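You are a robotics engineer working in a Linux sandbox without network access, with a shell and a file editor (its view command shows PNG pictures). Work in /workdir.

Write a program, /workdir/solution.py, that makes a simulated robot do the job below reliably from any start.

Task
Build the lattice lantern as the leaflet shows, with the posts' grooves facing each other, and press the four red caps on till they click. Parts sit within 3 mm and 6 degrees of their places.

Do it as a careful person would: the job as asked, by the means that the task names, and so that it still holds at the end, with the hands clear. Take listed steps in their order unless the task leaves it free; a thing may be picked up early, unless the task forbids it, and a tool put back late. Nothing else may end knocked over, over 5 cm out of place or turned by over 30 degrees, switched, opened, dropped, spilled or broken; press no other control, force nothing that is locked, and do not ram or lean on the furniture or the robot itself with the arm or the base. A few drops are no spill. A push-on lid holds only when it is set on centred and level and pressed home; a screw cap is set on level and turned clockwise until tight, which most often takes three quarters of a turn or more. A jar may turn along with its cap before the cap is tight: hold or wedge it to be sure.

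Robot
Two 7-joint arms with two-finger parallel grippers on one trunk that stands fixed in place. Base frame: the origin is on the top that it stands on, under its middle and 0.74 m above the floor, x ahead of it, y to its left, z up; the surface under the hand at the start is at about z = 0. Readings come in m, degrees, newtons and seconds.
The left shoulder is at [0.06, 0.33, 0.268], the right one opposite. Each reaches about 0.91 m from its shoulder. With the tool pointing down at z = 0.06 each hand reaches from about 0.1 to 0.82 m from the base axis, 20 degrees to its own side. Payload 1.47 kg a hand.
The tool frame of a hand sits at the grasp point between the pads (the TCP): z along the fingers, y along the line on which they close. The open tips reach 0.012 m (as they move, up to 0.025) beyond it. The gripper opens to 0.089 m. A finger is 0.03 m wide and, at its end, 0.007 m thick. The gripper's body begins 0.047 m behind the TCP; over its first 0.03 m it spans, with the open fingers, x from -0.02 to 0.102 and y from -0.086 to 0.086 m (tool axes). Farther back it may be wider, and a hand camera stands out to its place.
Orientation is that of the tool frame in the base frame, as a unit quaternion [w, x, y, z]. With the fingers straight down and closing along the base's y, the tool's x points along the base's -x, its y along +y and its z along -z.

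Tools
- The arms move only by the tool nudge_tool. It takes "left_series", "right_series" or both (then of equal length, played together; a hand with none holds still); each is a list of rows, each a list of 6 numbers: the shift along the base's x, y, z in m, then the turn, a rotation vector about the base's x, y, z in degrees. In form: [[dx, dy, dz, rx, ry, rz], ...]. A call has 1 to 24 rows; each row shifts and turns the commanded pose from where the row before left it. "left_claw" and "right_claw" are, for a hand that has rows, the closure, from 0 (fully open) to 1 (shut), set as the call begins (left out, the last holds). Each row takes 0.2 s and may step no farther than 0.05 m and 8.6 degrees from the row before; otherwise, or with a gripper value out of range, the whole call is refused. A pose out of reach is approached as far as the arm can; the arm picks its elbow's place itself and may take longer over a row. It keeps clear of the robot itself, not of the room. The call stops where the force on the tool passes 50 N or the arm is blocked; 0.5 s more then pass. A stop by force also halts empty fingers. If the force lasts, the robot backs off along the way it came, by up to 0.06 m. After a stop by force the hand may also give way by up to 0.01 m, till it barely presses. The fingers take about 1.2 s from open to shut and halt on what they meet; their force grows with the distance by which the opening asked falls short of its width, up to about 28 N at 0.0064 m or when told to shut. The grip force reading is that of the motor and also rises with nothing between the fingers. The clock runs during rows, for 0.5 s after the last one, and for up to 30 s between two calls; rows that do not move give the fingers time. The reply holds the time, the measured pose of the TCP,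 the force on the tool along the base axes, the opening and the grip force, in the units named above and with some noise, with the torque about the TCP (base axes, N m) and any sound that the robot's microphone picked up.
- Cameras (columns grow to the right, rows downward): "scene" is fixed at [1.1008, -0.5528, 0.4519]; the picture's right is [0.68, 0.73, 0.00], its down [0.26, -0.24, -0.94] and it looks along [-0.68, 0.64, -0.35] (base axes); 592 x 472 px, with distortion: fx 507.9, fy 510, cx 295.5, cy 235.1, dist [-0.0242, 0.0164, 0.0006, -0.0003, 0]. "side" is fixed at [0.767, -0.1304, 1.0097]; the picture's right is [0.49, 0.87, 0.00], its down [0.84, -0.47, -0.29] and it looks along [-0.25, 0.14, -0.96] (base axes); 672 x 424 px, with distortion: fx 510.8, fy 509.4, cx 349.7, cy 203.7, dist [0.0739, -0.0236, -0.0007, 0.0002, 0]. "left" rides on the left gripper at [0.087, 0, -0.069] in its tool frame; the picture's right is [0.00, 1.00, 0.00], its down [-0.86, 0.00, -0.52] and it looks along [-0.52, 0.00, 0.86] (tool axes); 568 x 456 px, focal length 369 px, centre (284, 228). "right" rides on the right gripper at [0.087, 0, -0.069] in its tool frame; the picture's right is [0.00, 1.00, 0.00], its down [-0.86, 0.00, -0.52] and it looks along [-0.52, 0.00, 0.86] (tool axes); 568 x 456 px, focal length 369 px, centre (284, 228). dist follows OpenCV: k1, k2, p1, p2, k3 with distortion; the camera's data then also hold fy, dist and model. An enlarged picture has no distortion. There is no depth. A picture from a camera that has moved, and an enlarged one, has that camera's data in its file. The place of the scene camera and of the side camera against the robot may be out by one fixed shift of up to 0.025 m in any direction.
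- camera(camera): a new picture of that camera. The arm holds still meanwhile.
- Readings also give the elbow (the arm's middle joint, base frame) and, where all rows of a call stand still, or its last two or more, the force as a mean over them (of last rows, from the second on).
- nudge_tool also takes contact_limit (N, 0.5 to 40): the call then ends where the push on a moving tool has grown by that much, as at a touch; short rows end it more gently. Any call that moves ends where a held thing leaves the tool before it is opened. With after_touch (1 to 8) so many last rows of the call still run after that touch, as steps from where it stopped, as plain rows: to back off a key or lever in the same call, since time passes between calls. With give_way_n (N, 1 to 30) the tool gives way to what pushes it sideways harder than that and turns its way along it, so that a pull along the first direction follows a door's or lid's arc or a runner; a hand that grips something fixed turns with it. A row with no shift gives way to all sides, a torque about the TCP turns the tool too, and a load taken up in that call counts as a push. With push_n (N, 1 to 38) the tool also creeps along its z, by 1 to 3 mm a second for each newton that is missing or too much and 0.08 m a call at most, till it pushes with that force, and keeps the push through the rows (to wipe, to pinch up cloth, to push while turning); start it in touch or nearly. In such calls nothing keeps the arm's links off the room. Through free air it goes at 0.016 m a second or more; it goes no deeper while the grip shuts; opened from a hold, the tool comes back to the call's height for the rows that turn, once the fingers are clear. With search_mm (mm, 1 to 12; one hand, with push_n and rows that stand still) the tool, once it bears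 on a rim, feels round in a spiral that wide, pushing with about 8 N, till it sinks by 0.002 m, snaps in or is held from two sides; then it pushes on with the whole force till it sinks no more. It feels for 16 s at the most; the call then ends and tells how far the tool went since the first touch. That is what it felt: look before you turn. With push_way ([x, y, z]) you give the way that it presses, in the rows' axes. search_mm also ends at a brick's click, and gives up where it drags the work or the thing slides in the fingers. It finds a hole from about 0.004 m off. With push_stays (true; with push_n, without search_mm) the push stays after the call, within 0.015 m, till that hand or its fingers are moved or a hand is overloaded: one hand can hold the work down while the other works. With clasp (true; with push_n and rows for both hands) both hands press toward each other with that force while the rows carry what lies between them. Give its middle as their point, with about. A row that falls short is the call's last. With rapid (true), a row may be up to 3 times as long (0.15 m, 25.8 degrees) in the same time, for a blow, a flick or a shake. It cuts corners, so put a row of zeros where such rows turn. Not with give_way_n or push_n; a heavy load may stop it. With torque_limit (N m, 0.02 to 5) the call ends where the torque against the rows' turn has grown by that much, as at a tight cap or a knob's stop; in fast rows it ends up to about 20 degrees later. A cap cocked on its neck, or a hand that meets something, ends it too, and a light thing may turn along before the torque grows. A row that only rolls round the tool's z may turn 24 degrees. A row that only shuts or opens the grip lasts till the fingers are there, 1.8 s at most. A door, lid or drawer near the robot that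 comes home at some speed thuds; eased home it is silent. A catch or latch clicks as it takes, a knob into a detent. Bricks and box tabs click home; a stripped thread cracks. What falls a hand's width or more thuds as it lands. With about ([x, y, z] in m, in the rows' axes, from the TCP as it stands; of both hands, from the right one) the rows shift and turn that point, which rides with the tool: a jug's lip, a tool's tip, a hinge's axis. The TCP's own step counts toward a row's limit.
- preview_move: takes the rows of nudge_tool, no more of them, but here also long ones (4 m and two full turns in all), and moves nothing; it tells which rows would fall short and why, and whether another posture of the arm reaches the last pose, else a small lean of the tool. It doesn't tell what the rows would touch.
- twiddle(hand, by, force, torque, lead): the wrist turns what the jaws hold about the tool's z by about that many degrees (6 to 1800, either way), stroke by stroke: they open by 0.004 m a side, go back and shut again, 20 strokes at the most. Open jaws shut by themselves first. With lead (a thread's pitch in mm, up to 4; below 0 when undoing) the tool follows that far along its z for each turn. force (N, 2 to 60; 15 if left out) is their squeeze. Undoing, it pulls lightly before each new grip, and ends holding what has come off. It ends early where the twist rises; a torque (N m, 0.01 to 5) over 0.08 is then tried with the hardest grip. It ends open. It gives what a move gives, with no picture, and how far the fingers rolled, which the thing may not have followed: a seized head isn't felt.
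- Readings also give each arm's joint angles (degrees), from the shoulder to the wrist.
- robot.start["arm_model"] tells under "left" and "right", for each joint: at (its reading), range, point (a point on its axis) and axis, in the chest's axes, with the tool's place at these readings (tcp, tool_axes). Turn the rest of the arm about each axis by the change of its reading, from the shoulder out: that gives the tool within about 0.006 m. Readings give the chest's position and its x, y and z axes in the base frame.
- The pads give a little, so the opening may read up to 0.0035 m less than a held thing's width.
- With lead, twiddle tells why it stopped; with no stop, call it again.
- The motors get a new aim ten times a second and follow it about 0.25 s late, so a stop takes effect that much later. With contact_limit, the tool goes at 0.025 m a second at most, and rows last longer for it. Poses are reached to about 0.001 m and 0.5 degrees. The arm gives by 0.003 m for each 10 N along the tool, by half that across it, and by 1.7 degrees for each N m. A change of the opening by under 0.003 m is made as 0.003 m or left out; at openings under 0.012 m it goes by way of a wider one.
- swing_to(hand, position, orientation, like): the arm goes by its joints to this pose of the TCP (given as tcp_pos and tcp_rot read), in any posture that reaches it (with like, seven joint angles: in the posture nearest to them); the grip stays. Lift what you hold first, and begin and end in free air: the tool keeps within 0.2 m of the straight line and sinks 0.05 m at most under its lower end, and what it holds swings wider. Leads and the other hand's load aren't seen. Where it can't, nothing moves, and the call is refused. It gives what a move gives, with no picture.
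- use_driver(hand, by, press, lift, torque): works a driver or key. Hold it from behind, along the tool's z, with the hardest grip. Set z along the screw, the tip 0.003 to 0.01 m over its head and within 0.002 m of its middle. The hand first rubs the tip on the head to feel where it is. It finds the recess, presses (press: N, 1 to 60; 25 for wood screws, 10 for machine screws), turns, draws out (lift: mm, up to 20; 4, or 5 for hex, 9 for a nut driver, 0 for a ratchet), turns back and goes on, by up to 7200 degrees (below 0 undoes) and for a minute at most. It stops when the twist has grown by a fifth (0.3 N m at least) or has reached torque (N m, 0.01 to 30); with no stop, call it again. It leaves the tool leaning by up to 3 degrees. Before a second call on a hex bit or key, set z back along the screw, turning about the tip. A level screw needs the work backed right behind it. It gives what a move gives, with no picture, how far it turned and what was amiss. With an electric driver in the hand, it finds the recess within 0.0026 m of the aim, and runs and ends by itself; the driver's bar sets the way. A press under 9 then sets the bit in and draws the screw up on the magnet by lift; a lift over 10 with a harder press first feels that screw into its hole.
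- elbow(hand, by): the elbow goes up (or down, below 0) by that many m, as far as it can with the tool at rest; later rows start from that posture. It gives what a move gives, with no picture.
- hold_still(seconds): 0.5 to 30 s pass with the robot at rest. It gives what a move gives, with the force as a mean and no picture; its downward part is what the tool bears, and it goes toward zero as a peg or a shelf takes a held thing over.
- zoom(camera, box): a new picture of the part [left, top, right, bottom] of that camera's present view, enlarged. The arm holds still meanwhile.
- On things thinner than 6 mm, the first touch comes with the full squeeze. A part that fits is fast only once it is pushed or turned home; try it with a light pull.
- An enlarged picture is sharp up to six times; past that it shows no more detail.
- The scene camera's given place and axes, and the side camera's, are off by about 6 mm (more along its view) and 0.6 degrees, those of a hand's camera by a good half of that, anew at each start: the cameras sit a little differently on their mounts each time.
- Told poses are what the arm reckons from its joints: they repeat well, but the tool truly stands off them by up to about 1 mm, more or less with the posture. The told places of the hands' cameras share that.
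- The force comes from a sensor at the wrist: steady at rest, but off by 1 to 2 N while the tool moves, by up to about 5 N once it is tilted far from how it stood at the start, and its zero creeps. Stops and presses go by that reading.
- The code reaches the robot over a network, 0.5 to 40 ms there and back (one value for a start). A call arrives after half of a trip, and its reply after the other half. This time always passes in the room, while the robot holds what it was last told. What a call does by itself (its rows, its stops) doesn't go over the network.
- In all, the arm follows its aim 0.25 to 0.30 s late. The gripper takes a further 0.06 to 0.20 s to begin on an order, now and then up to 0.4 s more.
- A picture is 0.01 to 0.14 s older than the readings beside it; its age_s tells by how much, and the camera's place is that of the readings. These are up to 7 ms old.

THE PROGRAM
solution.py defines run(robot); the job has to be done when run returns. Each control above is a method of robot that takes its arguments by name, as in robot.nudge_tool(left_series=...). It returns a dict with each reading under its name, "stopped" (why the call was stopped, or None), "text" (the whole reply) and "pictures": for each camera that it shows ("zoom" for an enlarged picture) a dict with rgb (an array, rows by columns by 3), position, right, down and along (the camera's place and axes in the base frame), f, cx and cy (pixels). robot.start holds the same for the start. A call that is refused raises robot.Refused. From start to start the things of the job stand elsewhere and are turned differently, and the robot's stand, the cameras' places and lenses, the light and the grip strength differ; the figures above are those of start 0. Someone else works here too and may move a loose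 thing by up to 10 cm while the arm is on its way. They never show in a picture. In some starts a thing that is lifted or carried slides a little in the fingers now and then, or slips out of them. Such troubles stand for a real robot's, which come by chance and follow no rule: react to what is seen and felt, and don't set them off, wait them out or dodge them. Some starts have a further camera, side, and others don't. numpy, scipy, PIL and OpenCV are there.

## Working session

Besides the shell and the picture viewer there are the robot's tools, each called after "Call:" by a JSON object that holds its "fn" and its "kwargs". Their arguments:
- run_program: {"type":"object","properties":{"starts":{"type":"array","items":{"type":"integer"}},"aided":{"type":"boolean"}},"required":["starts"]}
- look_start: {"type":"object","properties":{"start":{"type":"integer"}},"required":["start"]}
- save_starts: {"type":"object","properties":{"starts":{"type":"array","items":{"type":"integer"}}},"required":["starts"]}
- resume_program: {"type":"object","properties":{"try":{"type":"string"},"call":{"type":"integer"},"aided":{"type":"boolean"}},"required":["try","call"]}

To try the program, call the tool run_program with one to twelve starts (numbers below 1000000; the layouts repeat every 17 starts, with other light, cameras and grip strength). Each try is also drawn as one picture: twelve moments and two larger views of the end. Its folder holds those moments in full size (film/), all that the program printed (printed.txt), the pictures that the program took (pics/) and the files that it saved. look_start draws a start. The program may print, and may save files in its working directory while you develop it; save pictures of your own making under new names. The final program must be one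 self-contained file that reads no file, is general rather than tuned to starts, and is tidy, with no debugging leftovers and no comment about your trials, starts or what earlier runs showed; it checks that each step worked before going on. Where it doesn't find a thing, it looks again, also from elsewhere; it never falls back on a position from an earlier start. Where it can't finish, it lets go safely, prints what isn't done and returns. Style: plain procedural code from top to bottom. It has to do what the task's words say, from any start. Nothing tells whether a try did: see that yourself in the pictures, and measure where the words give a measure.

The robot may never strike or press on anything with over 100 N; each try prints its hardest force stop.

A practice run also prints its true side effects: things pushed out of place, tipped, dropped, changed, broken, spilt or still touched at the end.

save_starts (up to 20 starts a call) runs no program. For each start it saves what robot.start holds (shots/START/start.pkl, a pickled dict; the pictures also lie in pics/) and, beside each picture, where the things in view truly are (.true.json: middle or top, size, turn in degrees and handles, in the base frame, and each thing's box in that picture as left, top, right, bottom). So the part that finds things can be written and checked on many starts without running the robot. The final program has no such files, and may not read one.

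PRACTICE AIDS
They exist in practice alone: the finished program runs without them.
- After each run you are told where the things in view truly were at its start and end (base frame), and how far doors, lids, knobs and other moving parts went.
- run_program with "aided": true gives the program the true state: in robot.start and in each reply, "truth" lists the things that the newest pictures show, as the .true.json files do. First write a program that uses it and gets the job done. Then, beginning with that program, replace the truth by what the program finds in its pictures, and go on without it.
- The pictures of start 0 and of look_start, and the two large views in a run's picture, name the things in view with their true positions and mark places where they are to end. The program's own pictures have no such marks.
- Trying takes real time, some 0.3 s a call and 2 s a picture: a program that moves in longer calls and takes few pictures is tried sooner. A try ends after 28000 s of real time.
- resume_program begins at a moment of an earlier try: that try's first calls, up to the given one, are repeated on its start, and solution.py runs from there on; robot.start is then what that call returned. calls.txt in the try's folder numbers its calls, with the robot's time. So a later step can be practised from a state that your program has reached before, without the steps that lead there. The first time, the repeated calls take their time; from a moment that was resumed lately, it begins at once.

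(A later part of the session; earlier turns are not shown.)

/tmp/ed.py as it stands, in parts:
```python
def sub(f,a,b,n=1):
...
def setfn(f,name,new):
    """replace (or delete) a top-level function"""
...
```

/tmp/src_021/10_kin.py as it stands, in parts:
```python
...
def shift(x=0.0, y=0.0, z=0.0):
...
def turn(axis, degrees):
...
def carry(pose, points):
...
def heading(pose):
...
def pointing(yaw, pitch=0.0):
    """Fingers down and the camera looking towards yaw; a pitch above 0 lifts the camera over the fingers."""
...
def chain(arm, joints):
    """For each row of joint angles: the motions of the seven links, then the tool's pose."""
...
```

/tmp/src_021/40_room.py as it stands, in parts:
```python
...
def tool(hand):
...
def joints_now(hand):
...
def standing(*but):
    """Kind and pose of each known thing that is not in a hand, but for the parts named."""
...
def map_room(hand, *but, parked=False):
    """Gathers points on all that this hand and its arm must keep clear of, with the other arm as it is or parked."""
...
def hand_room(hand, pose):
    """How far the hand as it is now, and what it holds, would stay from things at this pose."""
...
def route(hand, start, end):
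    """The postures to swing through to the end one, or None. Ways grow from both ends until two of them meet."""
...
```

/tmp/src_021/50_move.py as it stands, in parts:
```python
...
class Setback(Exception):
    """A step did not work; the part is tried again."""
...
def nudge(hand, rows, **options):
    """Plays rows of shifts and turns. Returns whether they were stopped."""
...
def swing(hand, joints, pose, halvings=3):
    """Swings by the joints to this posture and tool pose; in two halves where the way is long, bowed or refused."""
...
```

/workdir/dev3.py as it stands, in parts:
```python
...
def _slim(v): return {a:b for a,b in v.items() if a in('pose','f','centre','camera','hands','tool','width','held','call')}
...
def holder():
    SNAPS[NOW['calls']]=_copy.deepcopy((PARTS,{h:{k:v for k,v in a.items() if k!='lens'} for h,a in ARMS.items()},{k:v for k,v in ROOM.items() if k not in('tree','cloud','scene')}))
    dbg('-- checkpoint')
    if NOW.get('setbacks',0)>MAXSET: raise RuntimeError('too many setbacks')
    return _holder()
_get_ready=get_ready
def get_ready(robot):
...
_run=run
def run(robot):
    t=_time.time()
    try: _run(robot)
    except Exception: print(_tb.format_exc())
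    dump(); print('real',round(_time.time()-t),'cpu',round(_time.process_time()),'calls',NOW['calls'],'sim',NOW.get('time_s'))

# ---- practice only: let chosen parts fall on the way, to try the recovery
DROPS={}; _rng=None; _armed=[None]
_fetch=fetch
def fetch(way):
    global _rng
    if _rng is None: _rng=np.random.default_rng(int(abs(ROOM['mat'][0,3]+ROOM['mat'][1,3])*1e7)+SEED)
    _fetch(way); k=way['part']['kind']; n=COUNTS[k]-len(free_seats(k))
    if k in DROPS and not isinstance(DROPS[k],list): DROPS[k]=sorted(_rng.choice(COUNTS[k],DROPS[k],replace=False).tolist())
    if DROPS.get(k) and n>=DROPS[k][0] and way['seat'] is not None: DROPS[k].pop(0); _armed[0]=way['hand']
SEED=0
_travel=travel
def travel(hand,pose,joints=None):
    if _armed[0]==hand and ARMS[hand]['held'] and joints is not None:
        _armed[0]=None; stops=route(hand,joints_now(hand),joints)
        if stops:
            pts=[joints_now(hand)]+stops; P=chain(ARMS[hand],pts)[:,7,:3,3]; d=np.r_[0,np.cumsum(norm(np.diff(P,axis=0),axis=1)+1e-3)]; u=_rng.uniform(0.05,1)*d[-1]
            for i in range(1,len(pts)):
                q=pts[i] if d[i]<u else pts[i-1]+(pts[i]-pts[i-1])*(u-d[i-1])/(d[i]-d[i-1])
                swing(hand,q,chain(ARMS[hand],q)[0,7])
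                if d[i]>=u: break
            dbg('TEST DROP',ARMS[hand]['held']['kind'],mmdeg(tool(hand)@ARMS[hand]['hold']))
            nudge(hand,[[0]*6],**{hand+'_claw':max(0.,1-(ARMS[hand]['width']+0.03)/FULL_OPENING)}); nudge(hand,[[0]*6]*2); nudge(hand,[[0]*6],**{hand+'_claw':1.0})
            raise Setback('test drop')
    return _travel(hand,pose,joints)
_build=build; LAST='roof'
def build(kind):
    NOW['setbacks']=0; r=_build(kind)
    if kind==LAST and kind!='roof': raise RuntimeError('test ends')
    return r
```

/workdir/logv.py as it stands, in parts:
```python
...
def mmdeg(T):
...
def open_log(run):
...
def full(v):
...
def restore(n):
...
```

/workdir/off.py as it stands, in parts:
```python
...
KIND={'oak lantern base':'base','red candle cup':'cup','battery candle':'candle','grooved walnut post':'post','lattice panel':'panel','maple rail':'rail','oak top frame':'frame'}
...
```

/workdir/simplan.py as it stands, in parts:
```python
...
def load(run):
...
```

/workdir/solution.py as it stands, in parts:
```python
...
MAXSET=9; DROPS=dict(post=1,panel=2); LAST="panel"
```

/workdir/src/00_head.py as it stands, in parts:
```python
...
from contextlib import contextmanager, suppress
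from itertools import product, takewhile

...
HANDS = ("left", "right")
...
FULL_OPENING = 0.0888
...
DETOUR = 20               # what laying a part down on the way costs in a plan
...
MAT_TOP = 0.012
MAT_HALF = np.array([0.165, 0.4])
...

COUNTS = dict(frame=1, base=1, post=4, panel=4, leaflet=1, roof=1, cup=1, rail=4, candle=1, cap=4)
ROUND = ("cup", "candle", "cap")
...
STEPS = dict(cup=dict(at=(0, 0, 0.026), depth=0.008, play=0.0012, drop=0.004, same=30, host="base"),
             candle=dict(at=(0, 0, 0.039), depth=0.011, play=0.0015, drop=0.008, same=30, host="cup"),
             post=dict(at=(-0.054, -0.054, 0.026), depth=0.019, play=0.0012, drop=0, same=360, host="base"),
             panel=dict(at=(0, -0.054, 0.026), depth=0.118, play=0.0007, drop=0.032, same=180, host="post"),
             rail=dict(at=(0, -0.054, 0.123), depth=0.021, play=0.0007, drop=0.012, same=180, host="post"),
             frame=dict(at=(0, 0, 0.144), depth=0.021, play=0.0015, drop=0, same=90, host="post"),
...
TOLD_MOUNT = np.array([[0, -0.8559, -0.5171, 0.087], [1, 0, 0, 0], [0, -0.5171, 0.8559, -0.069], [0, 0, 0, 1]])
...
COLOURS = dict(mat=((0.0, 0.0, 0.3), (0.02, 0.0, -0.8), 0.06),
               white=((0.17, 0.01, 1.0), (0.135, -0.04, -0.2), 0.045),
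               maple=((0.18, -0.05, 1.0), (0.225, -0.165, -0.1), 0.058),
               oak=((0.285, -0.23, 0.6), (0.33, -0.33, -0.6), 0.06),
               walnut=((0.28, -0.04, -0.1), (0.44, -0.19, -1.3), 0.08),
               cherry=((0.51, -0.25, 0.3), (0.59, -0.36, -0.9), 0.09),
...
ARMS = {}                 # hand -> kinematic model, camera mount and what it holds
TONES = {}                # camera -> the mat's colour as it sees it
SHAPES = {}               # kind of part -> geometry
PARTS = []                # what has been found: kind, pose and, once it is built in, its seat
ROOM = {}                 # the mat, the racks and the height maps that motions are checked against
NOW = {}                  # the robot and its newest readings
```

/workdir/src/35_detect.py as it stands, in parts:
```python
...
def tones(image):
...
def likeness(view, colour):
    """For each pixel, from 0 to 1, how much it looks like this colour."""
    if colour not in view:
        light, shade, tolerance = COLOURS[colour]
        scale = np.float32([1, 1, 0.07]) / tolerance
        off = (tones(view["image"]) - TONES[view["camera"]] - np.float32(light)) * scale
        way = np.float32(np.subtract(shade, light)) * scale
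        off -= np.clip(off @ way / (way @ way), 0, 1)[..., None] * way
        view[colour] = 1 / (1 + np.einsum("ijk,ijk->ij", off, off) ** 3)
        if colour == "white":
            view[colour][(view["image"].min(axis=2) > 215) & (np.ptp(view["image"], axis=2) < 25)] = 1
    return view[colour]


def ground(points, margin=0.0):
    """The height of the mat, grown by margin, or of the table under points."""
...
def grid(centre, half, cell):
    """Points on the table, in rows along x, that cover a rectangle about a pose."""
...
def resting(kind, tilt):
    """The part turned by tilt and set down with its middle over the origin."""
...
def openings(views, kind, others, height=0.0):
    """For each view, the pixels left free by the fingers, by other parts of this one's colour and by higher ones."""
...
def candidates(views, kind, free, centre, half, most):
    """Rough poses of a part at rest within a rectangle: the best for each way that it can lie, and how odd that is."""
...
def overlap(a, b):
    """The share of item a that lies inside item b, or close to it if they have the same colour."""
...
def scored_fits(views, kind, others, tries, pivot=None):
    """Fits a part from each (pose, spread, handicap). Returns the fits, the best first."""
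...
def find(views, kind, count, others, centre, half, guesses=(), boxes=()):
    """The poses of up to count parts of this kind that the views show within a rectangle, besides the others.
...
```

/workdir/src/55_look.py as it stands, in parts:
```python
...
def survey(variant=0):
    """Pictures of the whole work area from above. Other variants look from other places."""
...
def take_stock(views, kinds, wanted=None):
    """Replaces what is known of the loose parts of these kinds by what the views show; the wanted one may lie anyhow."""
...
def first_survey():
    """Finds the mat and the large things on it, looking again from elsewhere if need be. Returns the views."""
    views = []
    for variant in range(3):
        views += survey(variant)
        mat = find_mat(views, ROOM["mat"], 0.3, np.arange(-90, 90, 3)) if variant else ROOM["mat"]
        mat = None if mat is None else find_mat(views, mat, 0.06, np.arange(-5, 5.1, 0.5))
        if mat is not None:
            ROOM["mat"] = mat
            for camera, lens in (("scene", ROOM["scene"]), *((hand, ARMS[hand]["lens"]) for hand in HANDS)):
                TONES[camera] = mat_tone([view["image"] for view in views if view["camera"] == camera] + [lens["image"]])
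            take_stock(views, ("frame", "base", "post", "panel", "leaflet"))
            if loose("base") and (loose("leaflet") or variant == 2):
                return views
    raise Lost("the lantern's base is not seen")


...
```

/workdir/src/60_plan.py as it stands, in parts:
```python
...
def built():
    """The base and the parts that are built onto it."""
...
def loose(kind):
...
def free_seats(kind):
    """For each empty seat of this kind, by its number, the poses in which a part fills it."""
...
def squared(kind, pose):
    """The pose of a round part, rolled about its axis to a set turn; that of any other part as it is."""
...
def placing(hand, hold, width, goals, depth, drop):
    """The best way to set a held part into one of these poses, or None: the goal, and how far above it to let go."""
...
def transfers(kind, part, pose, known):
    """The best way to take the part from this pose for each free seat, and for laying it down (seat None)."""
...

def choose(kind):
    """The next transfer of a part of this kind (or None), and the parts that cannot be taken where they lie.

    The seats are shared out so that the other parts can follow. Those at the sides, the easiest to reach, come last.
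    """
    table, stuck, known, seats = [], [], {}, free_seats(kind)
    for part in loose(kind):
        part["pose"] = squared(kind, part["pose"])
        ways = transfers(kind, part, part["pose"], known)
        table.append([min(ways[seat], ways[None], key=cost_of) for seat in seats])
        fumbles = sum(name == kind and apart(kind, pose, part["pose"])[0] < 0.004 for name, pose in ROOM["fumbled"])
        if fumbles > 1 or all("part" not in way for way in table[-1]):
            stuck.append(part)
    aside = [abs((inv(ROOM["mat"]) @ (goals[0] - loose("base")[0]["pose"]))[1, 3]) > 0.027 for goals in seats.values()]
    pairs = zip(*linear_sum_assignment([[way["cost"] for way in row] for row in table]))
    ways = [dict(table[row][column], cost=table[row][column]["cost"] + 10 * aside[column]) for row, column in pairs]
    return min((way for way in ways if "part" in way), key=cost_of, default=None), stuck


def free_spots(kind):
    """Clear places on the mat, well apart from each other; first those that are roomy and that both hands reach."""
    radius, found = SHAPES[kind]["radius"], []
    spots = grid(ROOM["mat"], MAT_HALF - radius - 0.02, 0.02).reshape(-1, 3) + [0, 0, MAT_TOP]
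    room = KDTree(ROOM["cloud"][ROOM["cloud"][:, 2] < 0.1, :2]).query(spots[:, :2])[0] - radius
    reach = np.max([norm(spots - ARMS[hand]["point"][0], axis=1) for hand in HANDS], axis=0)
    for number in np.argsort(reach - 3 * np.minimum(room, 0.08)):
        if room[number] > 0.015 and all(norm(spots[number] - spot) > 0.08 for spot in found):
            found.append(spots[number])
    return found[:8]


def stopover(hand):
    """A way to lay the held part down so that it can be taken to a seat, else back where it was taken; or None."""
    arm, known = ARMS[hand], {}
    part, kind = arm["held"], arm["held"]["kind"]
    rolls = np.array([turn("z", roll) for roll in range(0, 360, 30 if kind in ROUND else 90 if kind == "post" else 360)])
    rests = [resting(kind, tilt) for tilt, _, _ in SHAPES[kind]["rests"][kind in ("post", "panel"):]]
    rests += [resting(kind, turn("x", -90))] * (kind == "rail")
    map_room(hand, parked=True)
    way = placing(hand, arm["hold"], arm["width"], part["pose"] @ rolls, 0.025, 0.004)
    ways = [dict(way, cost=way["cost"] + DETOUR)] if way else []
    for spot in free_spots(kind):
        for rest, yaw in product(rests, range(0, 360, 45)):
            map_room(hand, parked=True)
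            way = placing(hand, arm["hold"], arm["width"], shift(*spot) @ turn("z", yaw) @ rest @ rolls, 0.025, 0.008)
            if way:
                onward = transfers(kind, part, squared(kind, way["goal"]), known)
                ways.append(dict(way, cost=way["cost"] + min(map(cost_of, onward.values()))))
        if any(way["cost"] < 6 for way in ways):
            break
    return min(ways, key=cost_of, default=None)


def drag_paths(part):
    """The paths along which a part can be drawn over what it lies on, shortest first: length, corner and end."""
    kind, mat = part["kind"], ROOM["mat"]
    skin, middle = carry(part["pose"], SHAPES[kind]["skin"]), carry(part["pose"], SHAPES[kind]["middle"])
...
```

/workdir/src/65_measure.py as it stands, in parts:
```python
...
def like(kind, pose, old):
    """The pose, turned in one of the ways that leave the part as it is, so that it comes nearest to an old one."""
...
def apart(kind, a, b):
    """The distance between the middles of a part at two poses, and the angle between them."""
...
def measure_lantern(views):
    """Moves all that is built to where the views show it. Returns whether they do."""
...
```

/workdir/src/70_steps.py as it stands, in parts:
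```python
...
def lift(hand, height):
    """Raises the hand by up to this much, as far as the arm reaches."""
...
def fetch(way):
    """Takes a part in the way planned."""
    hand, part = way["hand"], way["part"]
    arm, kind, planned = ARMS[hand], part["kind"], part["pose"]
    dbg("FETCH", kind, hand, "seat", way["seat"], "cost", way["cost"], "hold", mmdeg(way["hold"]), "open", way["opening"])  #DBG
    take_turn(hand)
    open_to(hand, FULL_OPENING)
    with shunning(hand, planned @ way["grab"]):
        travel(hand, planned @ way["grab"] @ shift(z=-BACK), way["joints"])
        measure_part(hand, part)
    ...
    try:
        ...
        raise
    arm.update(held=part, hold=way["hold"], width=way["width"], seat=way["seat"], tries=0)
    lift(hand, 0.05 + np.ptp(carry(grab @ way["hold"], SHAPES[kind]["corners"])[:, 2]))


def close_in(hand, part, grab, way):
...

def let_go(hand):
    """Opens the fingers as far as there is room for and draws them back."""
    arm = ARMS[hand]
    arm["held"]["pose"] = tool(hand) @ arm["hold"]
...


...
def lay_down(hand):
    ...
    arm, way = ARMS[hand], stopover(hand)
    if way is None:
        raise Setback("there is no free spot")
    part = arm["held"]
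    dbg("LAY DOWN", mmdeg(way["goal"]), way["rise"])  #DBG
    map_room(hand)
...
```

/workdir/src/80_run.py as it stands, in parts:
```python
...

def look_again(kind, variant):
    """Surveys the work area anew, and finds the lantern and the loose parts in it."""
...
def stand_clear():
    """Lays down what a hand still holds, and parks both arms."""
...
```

```bash
cd /workdir && cat /tmp/ed.py && cp -r src /tmp/src_022 && python - <<'E'
exec(open('/tmp/ed.py').read())
setfn('35_detect','tones','''def tones(image, pale=None):
    """Colours as COLOURS gives them. Channels that are burnt out are filled in as they would be for a pale colour."""
    logs = np.log(cv2.GaussianBlur(image, (0, 0), 0.9) + 4)
    if pale is not None:
        tint = np.float32([pale[0], 0, pale[1]])
        logs = np.where(image > 247, (logs - tint).max(axis=2, keepdims=True) + tint, logs)
    return logs @ np.float32([[1, 0, 1 / 3], [-1, -1, 1 / 3], [0, 1, 1 / 3]])
''')
sub('35_detect','''        off = (tones(view["image"]) - TONES[view["camera"]] - np.float32(light)) * scale
''','''        lit = TONES[view["camera"]] + np.float32(light)
        off = (tones(view["image"], lit if light[2] > 0.5 else None) - lit) * scale
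''')
E
cat > /tmp/t1.py <<'E'
exec(open('/workdir/logv.py').read())
import sys
def dbg(*a): pass
runs=sorted(glob.glob('/workdir/runs/02[012]_*'))[int(sys.argv[1])::2]
for r in runs:
    L=open_log(r)
    if not L.get('survey'): continue
    s=int(r.split('start')[1])%17
    T={KIND[t['name']]:np.array(t['centre']) for f in glob.glob('/workdir/shots/%d/pics/*.true.json'%s) for t in (lambda j: j if isinstance(j,list) else j.get('things',[]))(__import__('json').load(open(f))) if t['name'] in KIND and 'centre' in t}
    out=r[-11:]
    for cal in (0,1):
        V=[full(v) for v in L['survey']]
        if not cal:
            for v in V: v['pose']=v['tool']@TOLD_MOUNT
        for kind in ('base','frame'):
            st=candidates(V,kind,openings(V,kind,[]),ROOM['mat'],MAT_HALF+0.12,4)
            F=scored_fits(V,kind,[],[(p,SHAPES[kind]['doubt'],0) for p,_ in st])
            sc={k:max([2-f['cost'] for f in F if k in T and norm(f['pose'][:2,3]-T[k][:2])<0.02],default=0) for k in ('base','frame')}
            sc['x']=max([2-f['cost'] for f in F if all(norm(f['pose'][:2,3]-T[k][:2])>=0.02 for k in ('base','frame') if k in T)],default=0)
            out+=' | %s: %.2f/%.2f/%.2f'%(kind[0],sc[kind],sc['frame' if kind=='base' else 'base'],sc['x'])
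    print(out,flush=True)
E
export OMP_NUM_THREADS=1; (python /tmp/t1.py 0 > /tmp/o0 2>&1 &) ; python /tmp/t1.py 1 > /tmp/o1 2>&1; sleep 15; cat /tmp/o0 /tmp/o1
```

```text
def sub(f,a,b,n=1):
    s=open('/workdir/src/'+f).read(); assert s.count(a)>=1,(f,a); assert n==0 or s.count(a)==n,(f,a,s.count(a)); open('/workdir/src/'+f,'w').write(s.replace(a,b))
import re
def setfn(f,name,new):
    """replace (or delete) a top-level function"""
    s=open('/workdir/src/'+f).read()
    m=re.search(r'^def %s\(.*?(?=^\S|\Z)'%name,s,re.S|re.M) if False else None
    lines=s.split('\n'); i=[k for k,l in enumerate(lines) if l.startswith('def %s('%name)]; assert len(i)==1,(f,name,i); i=i[0]; j=i+1
    while j<len(lines) and (lines[j]=='' or lines[j][0]==' '): j+=1
    out=lines[:i]+(new.strip('\n').split('\n')+['',''] if new.strip() else [])+lines[j:]
    open('/workdir/src/'+f,'w').write('\n'.join(out).rstrip('\n')+'\n\n\n')
020_start34 | b: 1.70/1.42/1.03 | f: 1.67/1.40/0.91 | b: 1.79/1.34/1.03 | f: 1.82/1.49/0.94
020_start39 | b: 1.74/1.36/1.06 | f: 1.73/1.37/0.94 | b: 1.81/1.39/1.03 | f: 1.83/1.49/0.94
020_start42 | b: 1.59/1.29/1.08 | f: 1.68/1.17/0.92 | b: 1.74/1.32/1.06 | f: 1.80/1.38/0.92
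020_start47 | b: 1.72/1.27/0.84 | f: 1.62/1.37/0.90 | b: 1.79/1.41/0.76 | f: 1.73/1.44/0.92
021_start36 | b: 1.55/1.29/1.08 | f: 1.61/1.21/0.93 | b: 1.79/1.40/1.11 | f: 1.76/1.49/0.97
021_start38 | b: 1.60/1.34/0.99 | f: 1.53/1.21/0.94 | b: 1.79/1.42/1.08 | f: 1.83/1.47/0.91
021_start43 | b: 1.52/1.29/0.92 | f: 1.59/1.26/0.97 | b: 1.80/1.40/1.06 | f: 1.79/1.45/0.97
021_start46 | b: 1.62/1.28/1.10 | f: 1.57/1.37/1.01 | b: 1.80/1.38/0.99 | f: 1.72/1.38/1.02
021_start50 | b: 1.51/1.28/1.08 | f: 1.41/1.16/0.91 | b: 1.70/1.29/1.05 | f: 1.69/1.28/0.94
021_start59 | b: 1.69/1.24/0.84 | f: 1.68/1.37/0.88 | b: 1.84/1.27/0.85 | f: 1.81/1.47/0.92
022_start51 | b: 1.63/0.00/1.05 | f: 0.00/1.21/0.91 | b: 1.75/0.00/0.77 | f: 0.00/1.33/0.88
022_start56 | b: 1.58/1.24/1.03 | f: 1.67/1.09/0.89 | b: 1.76/1.30/1.01 | f: 1.81/1.35/0.91
020_start35 | b: 1.64/1.41/0.87 | f: 1.73/1.17/0.89 | b: 1.85/1.44/0.90 | f: 1.83/1.49/0.94
020_start40 | b: 1.58/1.45/1.00 | f: 1.71/1.31/0.92 | b: 1.87/1.43/1.01 | f: 1.85/1.44/0.94
020_start44 | b: 1.49/1.42/0.97 | f: 1.47/1.21/0.92 | b: 1.83/1.44/0.93 | f: 1.78/1.40/0.92
020_start49 | b: 1.61/1.20/1.05 | f: 1.40/1.20/0.96 | b: 1.84/1.35/0.87 | f: 1.80/1.45/0.98
021_start37 | b: 1.58/1.34/1.03 | f: 1.69/1.15/0.91 | b: 1.76/1.37/1.03 | f: 1.83/1.45/0.96
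021_start41 | b: 1.71/1.26/0.81 | f: 1.61/1.26/1.03 | b: 1.82/1.44/0.99 | f: 1.82/1.43/0.96
021_start45 | b: 1.61/1.22/1.05 | f: 1.59/1.28/0.94 | b: 1.84/1.36/1.12 | f: 1.82/1.44/0.96
021_start48 | b: 1.66/1.21/1.10 | f: 1.58/1.16/0.88 | b: 1.84/1.28/1.07 | f: 1.74/1.43/0.90
021_start57 | b: 1.58/1.31/1.05 | f: 1.70/1.22/0.90 | b: 1.82/1.39/1.06 | f: 1.82/1.45/0.92
021_start64 | b: 1.52/1.32/0.86 | f: 1.58/1.23/0.87 | b: 1.83/1.39/1.07 | f: 1.73/1.43/0.89
022_start53 | b: 1.67/1.31/1.10 | f: 1.64/1.16/0.91 | b: 1.74/1.38/1.08 | f: 1.82/1.33/0.96
022_start62 | b: 1.39/1.17/0.97 | f: 1.48/1.21/0.86 | b: 1.72/1.34/0.91 | f: 1.81/1.43/0.95Traceback (most recent call last):
  File "<stdin>", line 2, in <module>
  File "<string>", line 6, in setfn
FileNotFoundError: [Errno 2] No such file or directory: '/workdir/src/35_detect'
```

```bash
cd /workdir && python - <<'E'
exec(open('/tmp/ed.py').read())
setfn('35_detect.py','tones','''def tones(image, pale=None):
    """Colours as COLOURS gives them. Channels that are burnt out are filled in as they would be for a pale colour."""
    logs = np.log(cv2.GaussianBlur(image, (0, 0), 0.9) + 4)
    if pale is not None:
        tint = np.float32([pale[0], 0, pale[1]])
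        logs = np.where(image > 247, (logs - tint).max(axis=2, keepdims=True) + tint, logs)
    return logs @ np.float32([[1, 0, 1 / 3], [-1, -1, 1 / 3], [0, 1, 1 / 3]])
''')
sub('35_detect.py','''        off = (tones(view["image"]) - TONES[view["camera"]] - np.float32(light)) * scale
''','''        lit = TONES[view["camera"]] + np.float32(light)
        off = (tones(view["image"], lit if light[2] > 0.5 else None) - lit) * scale
''')
sub('00_head.py','COUNTS = dict(frame=1, base=1,','COUNTS = dict(base=1, frame=1,')
sub('55_look.py','("frame", "base", "post"','("base", "frame", "post"')
E
cat > /tmp/t2.py <<'E'
# first-survey stock on logged surveys, against the truth
exec(open('/workdir/logv.py').read())
import sys,json
SC={}
def dbg(*a):
    if a[0].strip()=='scores': SC[a[1]]=[s for s,_ in a[2]]
runs=[r for p in sys.argv[2:] for r in sorted(glob.glob('/workdir/runs/'+p+'*'))][int(sys.argv[1])::2]
for r in runs:
    L=open_log(r)
    if not L.get('survey'): continue
    s=int(r.split('start')[1])%17
    T=[t for f in glob.glob('/workdir/shots/%d/pics/*.true.json'%s) for t in (lambda j: j if isinstance(j,list) else j.get('things',[]))(json.load(open(f))) if t['name'] in KIND and 'centre' in t]
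    V=[full(v) for v in L['survey']]; PARTS.clear(); ROOM['doubted']=[]
    for a in ARMS.values(): a['held']=None
    take_stock(V,tuple(COUNTS)); out=r[-11:]
    for k in COUNTS:
        P=[p for p in PARTS if p['kind']==k]; tt=[t['centre'] for t in T if KIND[t['name']]==k]
        e=[norm(carry(p['pose'],SHAPES[k]['middle'])[:2]-np.array(tt)[:,:2],axis=1).min()*1e3 for p in P] if tt else [0]
        out+=' %s%s %.2f'%(k[:3],'' if len(P)==COUNTS[k] else '(%d!)'%len(P),SC[k][0])+(' e%d!'%max(e) if e and max(e)>6 else '')
    print(out,flush=True)
E
export OMP_NUM_THREADS=1; (python /tmp/t2.py 0 020 021 022 > /tmp/o0 2>&1 &) ; python /tmp/t2.py 1 020 021 022 > /tmp/o1 2>&1; sleep 20; cat /tmp/o0 /tmp/o1
```

```text
020_start34 bas 1.79 fra 1.82 pos 1.73 pan 1.74 lea 1.43 roo 1.83 cup 1.80 rai 1.88 can 1.71 cap 1.80
020_start39 bas 1.81 fra 1.83 pos 1.77 pan 1.66 lea 1.51 roo 1.80 cup 1.85 rai 1.82 can 1.80 cap 1.76
020_start42 bas 1.74 fra 1.80 pos 1.70 pan 1.76 lea 1.47 roo 1.84 cup 1.83 rai 1.80 can 1.54 e9! cap 1.75
020_start47 bas 1.79 fra 1.73 pos 1.71 pan 1.78 lea 1.19 roo 1.80 cup 1.72 rai 1.89 can 1.74 cap 1.76
021_start36 bas 1.79 fra 1.76 pos 1.77 pan 1.79 lea 1.42 roo 1.79 cup 1.87 rai 1.85 can 1.75 cap 1.76
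021_start38 bas 1.79 fra 1.83 pos 1.71 pan 1.76 lea 1.45 roo 1.86 cup 1.82 rai 1.86 can 1.79 cap 1.76
021_start43 bas 1.80 fra 1.81 pos 1.75 pan 1.74 lea 1.44 roo 1.75 cup 1.84 rai 1.78 can 1.73 cap 1.71
021_start46 bas 1.80 fra 1.72 pos 1.75 pan 1.66 lea 1.56 roo 1.81 cup 1.83 rai 1.85 can 1.81 cap 1.80
021_start50 bas 1.70 fra 1.69 pos 1.75 pan 1.66 lea 1.55 roo 1.75 cup 1.79 rai 1.75 can 1.72 cap 1.67
021_start59 bas 1.84 fra 1.81 pos 1.76 pan 1.70 lea 1.52 roo 1.90 cup 1.84 rai 1.84 can 1.55 e8! cap 1.79
022_start51 bas 1.81 fra 1.76 pos 1.70 pan 1.57 lea 1.41 roo 1.74 cup 1.74 rai 1.78 can 1.52 cap 1.75
022_start56 bas 1.76 fra 1.81 pos 1.75 pan 1.73 lea 1.49 roo 1.76 cup 1.77 rai 1.84 can 1.77 cap 1.77
020_start35 bas 1.85 fra 1.83 pos 1.74 pan 1.73 lea 1.53 roo 1.91 cup 1.88 rai 1.84 can 1.80 cap 1.78
020_start40 bas 1.87 fra 1.85 pos 1.71 pan 1.79 lea 1.45 roo 1.84 cup 1.86 rai 1.84 can 1.72 cap 1.81
020_start44 bas 1.84 fra 1.80 pos 1.73 pan 1.72 lea 1.42 roo 1.77 cup 1.49 rai 1.81 can 1.80 cap 1.79
020_start49 bas 1.84 fra 1.80 pos 1.71 pan 1.72 lea 1.67 roo 1.85 cup 1.85 rai 1.86 can 1.79 cap 1.78
021_start37 bas 1.76 fra 1.83 pos 1.72 pan 1.77 lea 1.46 roo 1.83 cup 1.81 rai 1.87 can 1.78 cap 1.76
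021_start41 bas 1.82 fra 1.82 pos 1.71 pan 1.77 lea 1.38 roo 1.80 cup 1.82 rai 1.76 can 1.74 cap 1.81
021_start45 bas 1.84 fra 1.82 pos 1.74 pan 1.70 lea 1.54 roo 1.88 cup 1.76 rai 1.86 can 1.74 cap 1.80
021_start48 bas 1.84 fra 1.74 pos 1.69 pan 1.73 lea 1.51 roo 1.81 cup 1.76 rai 1.84 can 1.77 cap 1.75
021_start57 bas 1.82 fra 1.82 pos 1.73 pan 1.71 lea 1.53 roo 1.86 cup 1.87 rai 1.81 can 1.74 cap 1.79
021_start64 bas 1.83 fra 1.73 pos 1.74 pan 1.72 lea 1.23 roo 1.80 cup 1.84 rai 1.85 can 1.74 cap 1.77
022_start53 bas 1.74 fra 1.82 pos 1.74 pan 1.71 lea 1.49 roo 1.83 cup 1.85 rai 1.85 can 1.66 cap 1.75
022_start62 bas 1.72 fra 1.81 pos 1.76 pan 1.71 lea 1.54 roo 1.90 cup 1.68 rai 1.84 can 1.75 cap 1.79
```

```bash
cd /workdir && python - <<'E'
exec(open('/tmp/ed.py').read())
setfn('60_plan.py','free_spots','''def free_places(kind, rests):
    """Poses in which a part rests on the mat, clear of all else: five lists, each with all its turns, the best first."""
    spots = grid(ROOM["mat"], MAT_HALF, 0.02).reshape(-1, 3) + [0, 0, MAT_TOP]
    things, skin = KDTree(ROOM["cloud"][ROOM["cloud"][:, 2] < 0.1, :2]), SHAPES[kind]["skin"]
    reach = np.max([norm(spots - ARMS[hand]["point"][0], axis=1) for hand in HANDS], axis=0)
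    places = [[] for _ in range(5)]
    for rest, yaw in product(rests, range(0, 360, 45)):
        pose = turn("z", heading(ROOM["mat"]) + yaw) @ resting(kind, rest)
        outline = spots[:, None] + carry(pose, skin[::len(skin) // 120 + 1])
        room = things.query(outline[..., :2], distance_upper_bound=0.1)[0].min(axis=1) * ground(outline, -0.012).all(axis=1).clip(0, 1)
        cost = np.where(room > 0.01, reach - 3 * np.minimum(room, 0.06), np.inf)
        for some in places:
            if cost.min() < np.inf:
                spot = spots[cost.argmin()]
                some.append(shift(*spot) @ pose)
                cost[norm(spots - spot, axis=1) < 0.1] = np.inf
    return places
''')
sub('60_plan.py','''        room = things.query(outline[..., :2], distance_upper_bound=0.1)[0].min(axis=1) * ground(outline, -0.012).all(axis=1).clip(0, 1)
        cost = np.where(room > 0.01, reach - 3 * np.minimum(room, 0.06), np.inf)
''','''        room = things.query(outline[..., :2], distance_upper_bound=0.06)[0].min(axis=1).clip(0, 0.06)
        cost = np.where((room > 0.01) & ground(outline, -0.012).all(axis=1), reach - 3 * room, np.inf)
''')
setfn('60_plan.py','stopover','''def stopover(hand):
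    """The way to lay the held part down: so that it can be taken to a seat, else where it was taken, else as it hangs."""
    arm, known = ARMS[hand], {}
    part, kind = arm["held"], arm["held"]["kind"]
    rolls = np.array([turn("z", roll) for roll in range(0, 360, 30 if kind in ROUND else 90 if kind == "post" else 360)])
    rests = [tilt for tilt, _, _ in SHAPES[kind]["rests"][kind in ("post", "panel"):]] + [turn("x", -90)] * (kind == "rail")

    def setting(pose, extra=0):
        map_room(hand, parked=True)
        way = placing(hand, arm["hold"], arm["width"], pose @ rolls, 0.025, 0.008)
        return [dict(way, cost=way["cost"] + extra)] if way else []

    ways = setting(part["pose"], DETOUR + 5 * fumbles(part))
    for places in free_places(kind, rests):
        for way in [way for pose in places for way in setting(pose)]:
            onward = transfers(kind, part, squared(kind, way["goal"]), known)
            ways.append(dict(way, cost=way["cost"] + min(map(cost_of, onward.values()))))
        if any(way["cost"] < 6 for way in ways):
            break
    if not ways:
        ways = [way for places in free_places(kind, [pointing(0) @ arm["hold"]]) for pose in places for way in setting(pose)]
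    if not ways:
        raise Setback("there is no free spot")
    return min(ways, key=cost_of)
''')
sub('60_plan.py','''def choose(kind):''','''def fumbles(part):
    """How often a part has been taken in vain from where it lies."""
    return sum(kind == part["kind"] and apart(kind, pose, part["pose"])[0] < 0.004 for kind, pose in ROOM["fumbled"])


def choose(kind):''')
sub('60_plan.py','''        fumbles = sum(name == kind and apart(kind, pose, part["pose"])[0] < 0.004 for name, pose in ROOM["fumbled"])
        if fumbles > 1 or''','''        if fumbles(part) > 1 or''')
sub('70_steps.py','''    if way is None:
        raise Setback("there is no free spot")
    part = arm["held"]
''','''    part = arm["held"]
''')
sub('70_steps.py','''    let_go(hand)
    part["pose"] = way["goal"]
''','''    ROOM["fumbled"].append((part["kind"], part["pose"]))
    arm["shunned"].append(part["pose"] @ inv(arm["hold"]))
    let_go(hand)
    part["pose"] = way["goal"]
''')
sub('70_steps.py','''    lift(hand, 0.05 + np.ptp(carry(grab @ way["hold"], SHAPES[kind]["corners"])[:, 2]))
''','''    lift(hand, next((rise for rise in np.arange(0.07, 0.2, 0.02) if hand_room(hand, shift(z=rise) @ grab) > 0.018), 0.2))
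''')
E
cat simplan.py; cat > /tmp/t3.py <<'E'
exec(open('/workdir/logv.py').read())
L=open_log('022_start62'); n=min(k for k in L['snaps'] if k>400); restore(n); h=[h for h in HANDS if ARMS[h]['held']][0]
t=time.time(); w=stopover(h); print(n,h,mmdeg(ARMS[h]['hold']),mmdeg(w['goal']),w['cost'],time.time()-t, list(free_seats('post')))
p=ARMS[h]['held']; ARMS[h]['held']=None; p['pose']=w['goal']; w,st=choose('post'); print(w['hand'],w['seat'],w['cost'],mmdeg(w['hold']))
E
OMP_NUM_THREADS=1 python /tmp/t3.py
```

```text
# offline: plan the whole build on a logged survey
exec(open('/workdir/logv.py').read())
def dbg(*a): pass
make_grips()
def load(run):
    open_log(run); V=[full(v) for v in LOG['survey']]
    st=pickle.load(open('/workdir/shots/1/start.pkl','rb'))
    for h in HANDS:
        ARMS[h].update(read_arm(st,h),shunned=[],held=None,calibrated=True)
        NOW[h+'_joint angles']=ARMS[h]['rest']*ARMS[h]['sign']; NOW[h+'_width']=FULL_OPENING
    PARTS[:]=[]; ROOM['unknown up to']=0; ROOM['doubted']=[]; ROOM['fumbled']=[]; take_stock(V,tuple(COUNTS)); return V
def pitch(T): return round(np.degrees(np.arccos(-T[2,2])))
def simulate():
  for kind in STEPS:
    while free_seats(kind):
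        t=time.time()
        if not loose(kind): print(kind,'missing'); break
        w=choose(kind)[0]; t=time.time()-t
        if w is None:
            print(kind,'NO PICK',[mmdeg(p['pose']) for p in loose(kind)]); p=loose(kind)[0]; s,g=next(iter(free_seats(kind).items())); p.update(seat=s,pose=g[0]); continue
        h,p=w['hand'],w['part']; g=p['pose']@w['grab']; A=ARMS[h]
        map_room(h,parked=True); NOW[h+'_width']=FULL_OPENING; r0=route(h,A['rest'],w['joints'])
        A.update(held=p,hold=w['hold'],width=w['width']); map_room(h,parked=True); NOW[h+'_width']=w['width']
        t2=time.time(); pl=seating(h,kind,w['hold'],w['width']).get(w['seat']) if w['seat'] is not None else stopover(h); t2=time.time()-t2
        if pl is None: print(kind,'NO PLACE'); s,gg=next(iter(free_seats(kind).items())); p.update(seat=s,pose=gg[0]); A['held']=None; continue
        for up in (0.15,0.12,0.09,0.06):
            j,sp=solve_arm(h,shift(z=up)@g,w['joints'])
            if sp[0]>0: break
        r1=route(h,j[0],pl['joints'])
        print('%s %s seat %s cost %.1f pitch %d>%d open %.0f rise %.0f routes %s %s q%s>%s %.1fs %.1fs'%(kind,h[0],w['seat'],w['cost'],pitch(g),pitch(pl['goal']@inv(w['hold'])),(w['opening']-w['width'])*1e3,pl['rise']*1e3,r0 and len(r0),r1 and len(r1),w['joints'].round().astype(int).tolist(),pl['joints'].round().astype(int).tolist(),t,t2))
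        A['held']=None; p['pose']=squared(kind,pl['goal'])
        if w['seat'] is not None: p['seat']=w['seat']
if __name__=='__main__':
  for r in sys.argv[1:]:
    print('==',r); load(r); simulate()
403 right (-92.0 0.0 17.0|0.00 90.00 0.00) (337.8 223.2 22.0|100.84 -41.77 100.84) 14.708921678016178 9.726739883422852 [2]
left 2 24.430229783882446 (-79.7 0.0 71.0|0.00 120.00 0.00)
```

```bash
cd /workdir && cat > /tmp/t4.py <<'E'
exec(open('/workdir/logv.py').read())
def dbg(*a): pass
for r in ('022_start56','022_start53','022_start62'):
    L=open_log(r)
    for n,(kind,V,P) in list(L['surveys'].items())[:6]:
        PARTS[:]=P; [a.update(held=None) for a in ARMS.values()]; V=[full(v) for v in V]
        out='%s %d %s built %d:'%(r,n,kind,len(built()))
        for part in built():
            k=part['kind']
            if k not in('cup','candle'): continue
            others=standing(*[p for p in built() if p['kind'] in('cup','candle')])
            near=shift(*carry(part['pose'],SHAPES[k]['middle']))
            a=scored_fits(V,k,others,[(part['pose'],(1.5,1.5,1.5,1,1,1),0)])[0]
            tries=[(shift(x,y)@part['pose'],(6,6,3,4,4,1),0) for x in np.arange(-.03,.031,.015) for y in np.arange(-.03,.031,.015)]
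            F=[f for f in scored_fits(V,k,others,tries) if apart(k,f['pose'],part['pose'])[0]>0.005]
            out+=' | %s seat %.2f/%.2f else %.2f/%.2f %s'%(k,2-a['cost'],a['support'],2-F[0]['cost'],F[0]['support'],((F[0]['pose']-part['pose'])[:3,3]*1e3).round())
        print(out,flush=True)
E
OMP_NUM_THREADS=1 python /tmp/t4.py
```

```text
022_start56 233 post built 3: | cup seat 1.15/0.90 else 0.63/0.45 [ 2. -8.  0.] | candle seat 1.25/0.69 else 0.94/0.48 [-2.  7. -2.]
022_start56 573 panel built 7: | cup seat 0.92/0.76 else 0.60/0.59 [-33.  42.  -2.] | candle seat 0.91/0.63 else 0.75/0.56 [-8.  5.  0.]
022_start56 694 panel built 8: | cup seat 1.08/0.82 else 0.65/0.52 [-4.  6.  1.] | candle seat 1.05/0.76 else 0.82/0.54 [-1. -7. -1.]
022_start53 285 post built 4: | cup seat 1.09/0.83 else 0.53/0.42 [-6.  6.  1.] | candle seat 1.14/0.58 else 0.94/0.49 [-6. -7.  6.]
022_start53 562 panel built 7: | cup seat 1.08/0.82 else 0.65/0.44 [5. 6. 1.] | candle seat 1.07/0.53 else 0.88/0.47 [-9.  7. -2.]
022_start53 603 panel built 7: | cup seat 1.06/0.82 else 0.66/0.46 [2. 5. 0.] | candle seat 1.30/0.76 else 0.91/0.49 [-0.  9.  2.]
022_start53 823 panel built 10: | cup seat 0.87/0.69 else 0.50/0.39 [-5.  6. -2.] | candle seat 1.20/0.74 else 0.72/0.45 [-8. 12.  1.]
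022_start53 849 panel built 10: | cup seat 0.89/0.67 else 0.58/0.47 [ 37. -23.  -1.] | candle seat 1.04/0.58 else 0.86/0.51 [-8. -9.  1.]
022_start53 875 panel built 10: | cup seat 0.89/0.69 else 0.58/0.44 [-2. -8. -0.] | candle seat 1.22/0.74 else 0.85/0.50 [-1. 10.  3.]
022_start62 380 post built 6: | cup seat 1.11/0.83 else 0.51/0.41 [-7.  5.  1.] | candle seat 1.17/0.62 else 1.04/0.54 [-6.  6.  5.]
```

```bash
cd /workdir && python - <<'E'
exec(open('/tmp/ed.py').read())
setfn('80_run.py','look_again','''def to_do():
    """The kinds of parts that are still to be built in, in the leaflet's order."""
    return [kind for kind in STEPS if sum(part["kind"] == kind for part in built()) < COUNTS[kind]]


def knocked_out(views, part):
    """Whether the views show a part, which merely stood in its seat, somewhere else."""
    kind, pose = part["kind"], part["pose"]
    near = shift(*carry(pose, SHAPES[kind]["middle"]))
    poses = find(views, kind, 1, standing(part), near, (0.2, 0.2), [(pose, -0.2)], [(near, (0.08, 0.08, 0.02))])
    return any(apart(kind, pose, found)[0] > 0.006 for found in poses)


def look_again(variant):
    """Surveys the work area anew, and finds the lantern and the loose parts in it."""
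    views = survey(variant)
    if not measure_lantern(views):
        base = loose("base")[0]["pose"]
        for found in find(views, "base", 1, standing(*built()), ROOM["mat"], MAT_HALF):
            for part in built():
                part["pose"] = like("frame", found, base) @ inv(base) @ part["pose"]
    inside = [part for part in built() if part["kind"] in ("cup", "candle")]
    if all(part["kind"] != "panel" for part in built()):
        for part in dropwhile(lambda part: not knocked_out(views, part), inside):
            dbg("KNOCKED OUT", part["kind"])  #DBG
            del part["seat"]
    kind = to_do()[0]
    NOW.setdefault("dbg surveys", {})[NOW["calls"]] = (kind, [_slim(v) for v in views], _copy.deepcopy(PARTS))  #DBG
    take_stock(views, sorted(STEPS, key=kind.__eq__), kind)
''')
setfn('80_run.py','build','''def build():
    """Fits the parts in their order, until all are in or the attempts for one kind are used up."""
    attempts = {kind: 20 + 8 * COUNTS[kind] for kind in STEPS}
    lost, surveys = False, 0
    while to_do() and attempts[to_do()[0]]:
        attempts[to_do()[0]] -= 1
        try:
            if lost:
                look_again(surveys)
                lost, surveys = False, surveys + 1
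            work_on(to_do()[0])
        except Setback as setback:
            print(f"Trying again: {setback}.")
            dbg("SETBACK", setback)  #DBG
            lost = isinstance(setback, Lost)
''')
setfn('80_run.py','run','''def run(robot):
    try:
        get_ready(robot)
        build()
    except Setback as setback:
        print(f"Giving up: {setback}.")
    stand_clear()
    print(f"Not done: {', '.join(to_do())}." if to_do() else "The lantern is built.")
''')
sub('00_head.py','from itertools import product, takewhile','from itertools import dropwhile, product, takewhile')
sub('70_steps.py','''    arm.update(held=part, hold=way["hold"], width=way["width"], seat=way["seat"], tries=0)
''','''    arm.update(held=part, hold=way["hold"], width=way["width"], seat=way["seat"], tries=0)
    PARTS[:] = [known for known in PARTS if known is part or "seat" in known
                or overlap((known["kind"], known["pose"]), (kind, part["pose"])) < 0.2]
''')
s=open('dev3.py').read()
i=s.index('_build=build')
s=s[:i]+'''_work_on=work_on; LAST='roof'; AGAIN={}; SKIP=()
_to_do=to_do
def to_do(): return [k for k in _to_do() if k not in SKIP]
def work_on(kind):
    if NOW.get('kind')!=kind: NOW['setbacks']=0; NOW['kind']=kind
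    if list(STEPS).index(kind)>list(STEPS).index(LAST): raise RuntimeError('test ends')
    n=len(built()); r=_work_on(kind)
    if len(built())>n:
        NOW['setbacks']=0
        if not free_seats(kind) and AGAIN.get(kind):   # take one out again and drop it once more
            AGAIN[kind]-=1; ps=[p for p in built() if p['kind']==kind]; p=ps[_rng.integers(len(ps))]; del p['seat']; p['misfit']=True; DROPS[kind]=[0]; dbg('TEST AGAIN',kind)
    return r
'''
open('dev3.py','w').write(s)
E
grep -n "PARTS order\|inside = " src/80_run.py; sed -n '/^def work_on/,/^def build/p' src/80_run.py | head -5
```

```text
37:    inside = [part for part in built() if part["kind"] in ("cup", "candle")]
def work_on(kind):
    """Does the next thing that brings a part of this kind nearer to its seat."""
    hand = holder()
    if hand:
        return deliver(hand)
```

```bash
cd /workdir && python - <<'E'
exec(open('/tmp/ed.py').read())
sub('80_run.py','''    inside = [part for part in built() if part["kind"] in ("cup", "candle")]
''','''    inside = [part for kind in ("cup", "candle") for part in built() if part["kind"] == kind]
''')
s=open('dev3.py').read()
i=s.index('# ---- practice only')
s=s[:i]+'''# ---- practice only: let chosen parts fall on the way, to try the recovery
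DROPS={}; _rng=None; _armed=[None]; SEED=0; LAST='roof'; AGAIN={}; SKIP=()
class TestEnd(Exception): pass
def _drop(hand):
    dbg('TEST DROP',ARMS[hand]['held']['kind'],mmdeg(tool(hand)@ARMS[hand]['hold']))
    nudge(hand,[[0]*6],**{hand+'_claw':max(0.,1-(ARMS[hand]['width']+0.03)/FULL_OPENING)}); nudge(hand,[[0]*6]*2); nudge(hand,[[0]*6],**{hand+'_claw':1.0})
    raise Setback('test drop')
_fetch=fetch
def fetch(way):
    global _rng
    if _rng is None: _rng=np.random.default_rng(int(abs(ROOM['mat'][0,3]+ROOM['mat'][1,3])*1e7)+SEED)
    _fetch(way); k=way['part']['kind']; n=COUNTS[k]-len(free_seats(k)); hand=way['hand']
    if NOW.pop('again',0):
        for _ in range(60):
            p=tool(hand)@ARMS[hand]['hold']; low=carry(p,SHAPES[k]['corners'])[:,2].min()
            to=carry(ROOM['mat'],[_rng.uniform(-.12,.13),_rng.uniform(-.35,.35),_rng.uniform(.08,.16)-low+p[2,3]])
            pose=shift(*to)@turn('z',_rng.uniform(-60,60))@turn('x',_rng.uniform(-12,12))@turn('y',_rng.uniform(-12,12))@shift(*-p[:3,3])@tool(hand)
            if hand_room(hand,pose)>0.02:
                with suppress(Setback): travel(hand,pose); break
        _drop(hand)
    if k in DROPS and not isinstance(DROPS[k],list): DROPS[k]=sorted(_rng.choice(COUNTS[k],DROPS[k],replace=False).tolist())
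    if DROPS.get(k) and n>=DROPS[k][0] and way['seat'] is not None: DROPS[k].pop(0); _armed[0]=hand
_travel=travel
def travel(hand,pose,joints=None):
    if _armed[0]==hand and ARMS[hand]['held'] and joints is not None:
        _armed[0]=None; stops=route(hand,joints_now(hand),joints)
        if stops:
            pts=[joints_now(hand)]+stops; P=chain(ARMS[hand],pts)[:,7,:3,3]; d=np.r_[0,np.cumsum(norm(np.diff(P,axis=0),axis=1)+1e-3)]; u=_rng.uniform(0.02,0.9)*d[-1]
            for i in range(1,len(pts)):
                q=pts[i] if d[i]<u else pts[i-1]+(pts[i]-pts[i-1])*(u-d[i-1])/(d[i]-d[i-1])
                swing(hand,q,chain(ARMS[hand],q)[0,7])
                if d[i]>=u: break
            _drop(hand)
    return _travel(hand,pose,joints)
_work_on=work_on; _to_do=to_do
def to_do(): return [k for k in _to_do() if k not in SKIP]
def work_on(kind):
    global SKIP
    if NOW.get('kind')!=kind: NOW['setbacks']=0; NOW['kind']=kind
    if list(STEPS).index(kind)>list(STEPS).index(LAST): raise TestEnd()
    if NOW['setbacks']>MAXSET:
        dbg('TEST FAILED',kind)
        if not DROPS or kind=='post' or any(a['held'] for a in ARMS.values()): raise TestEnd()
        SKIP+=(kind,)+dict(cup=('candle',),panel=('rail',),frame=('cap','roof')).get(kind,()); return
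    n=len(built()); r=_work_on(kind)
    if len(built())>n:
        NOW['setbacks']=0
        if not free_seats(kind) and AGAIN.get(kind):   # take one out again and drop it once more
            AGAIN[kind]-=1; ps=[p for p in built() if p['kind']==kind]; p=ps[_rng.integers(len(ps))]; del p['seat']; p['misfit']=True; NOW['again']=1; dbg('TEST AGAIN',kind)
    return r
_print=print
def print(*a,**k):
    if 'file' in k or not (DROPS and a and str(a[0]).startswith('Trying')): _print(*a,**k)
'''
s=s.replace("    if NOW.get('setbacks',0)>MAXSET: raise RuntimeError('too many setbacks')\n","").replace("    except Exception: print(_tb.format_exc())","    except TestEnd: print('test ends')\n    except Exception: print(_tb.format_exc())")
open('dev3.py','w').write(s)
E
cat > story.sh <<'E'
#!/bin/sh
# short story of each try of a batch
for d in /workdir/runs/$1*; do echo "== ${d##*/}"; grep 'TEST\|SETBACK\|LAY DOWN\|DRAG\|seated\|KNOCKED\|STOPPED\|NEAR\|pressed' $d/dbg.txt | grep -v 'test drop' | sed -e 's/ [0-9]*s\]/]/' -e 's/ seated \([a-z]*\).*/ +\1/' -e 's/SETBACK //' -e 's/the [a-z]* has left the fingers/left/' -e 's/ pressed \([a-z]*\).*/ p/' -e 's/\.[0-9]*\([ |)]\)/\1/g' | cut -c1-${2:-70} | tr '\n' ' '; echo; done
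E
chmod +x story.sh; ./build.sh 'MAXSET=8; DROPS=dict(cup=1,candle=1,post=2); AGAIN=dict(cup=2,candle=2,post=2); LAST="post"'; ./story.sh 022_start56
```

```text
2253 solution.py
== 022_start56
[127] +cup [182] +candle [202] TEST DROP post (488 -149 180|0 -0 46) [206] left [286] +post [345] +post [352] the post lies otherwise than it seemed [412] +post [469] +post [469] the post does not sit right [523] +post [543] TEST DROP panel (405 75 207|1 0 -122) [547] left [642] +panel [662] TEST DROP panel (384 250 190|1 9 44) [666] left [751] +panel [809] +panel [866] +panel 
```

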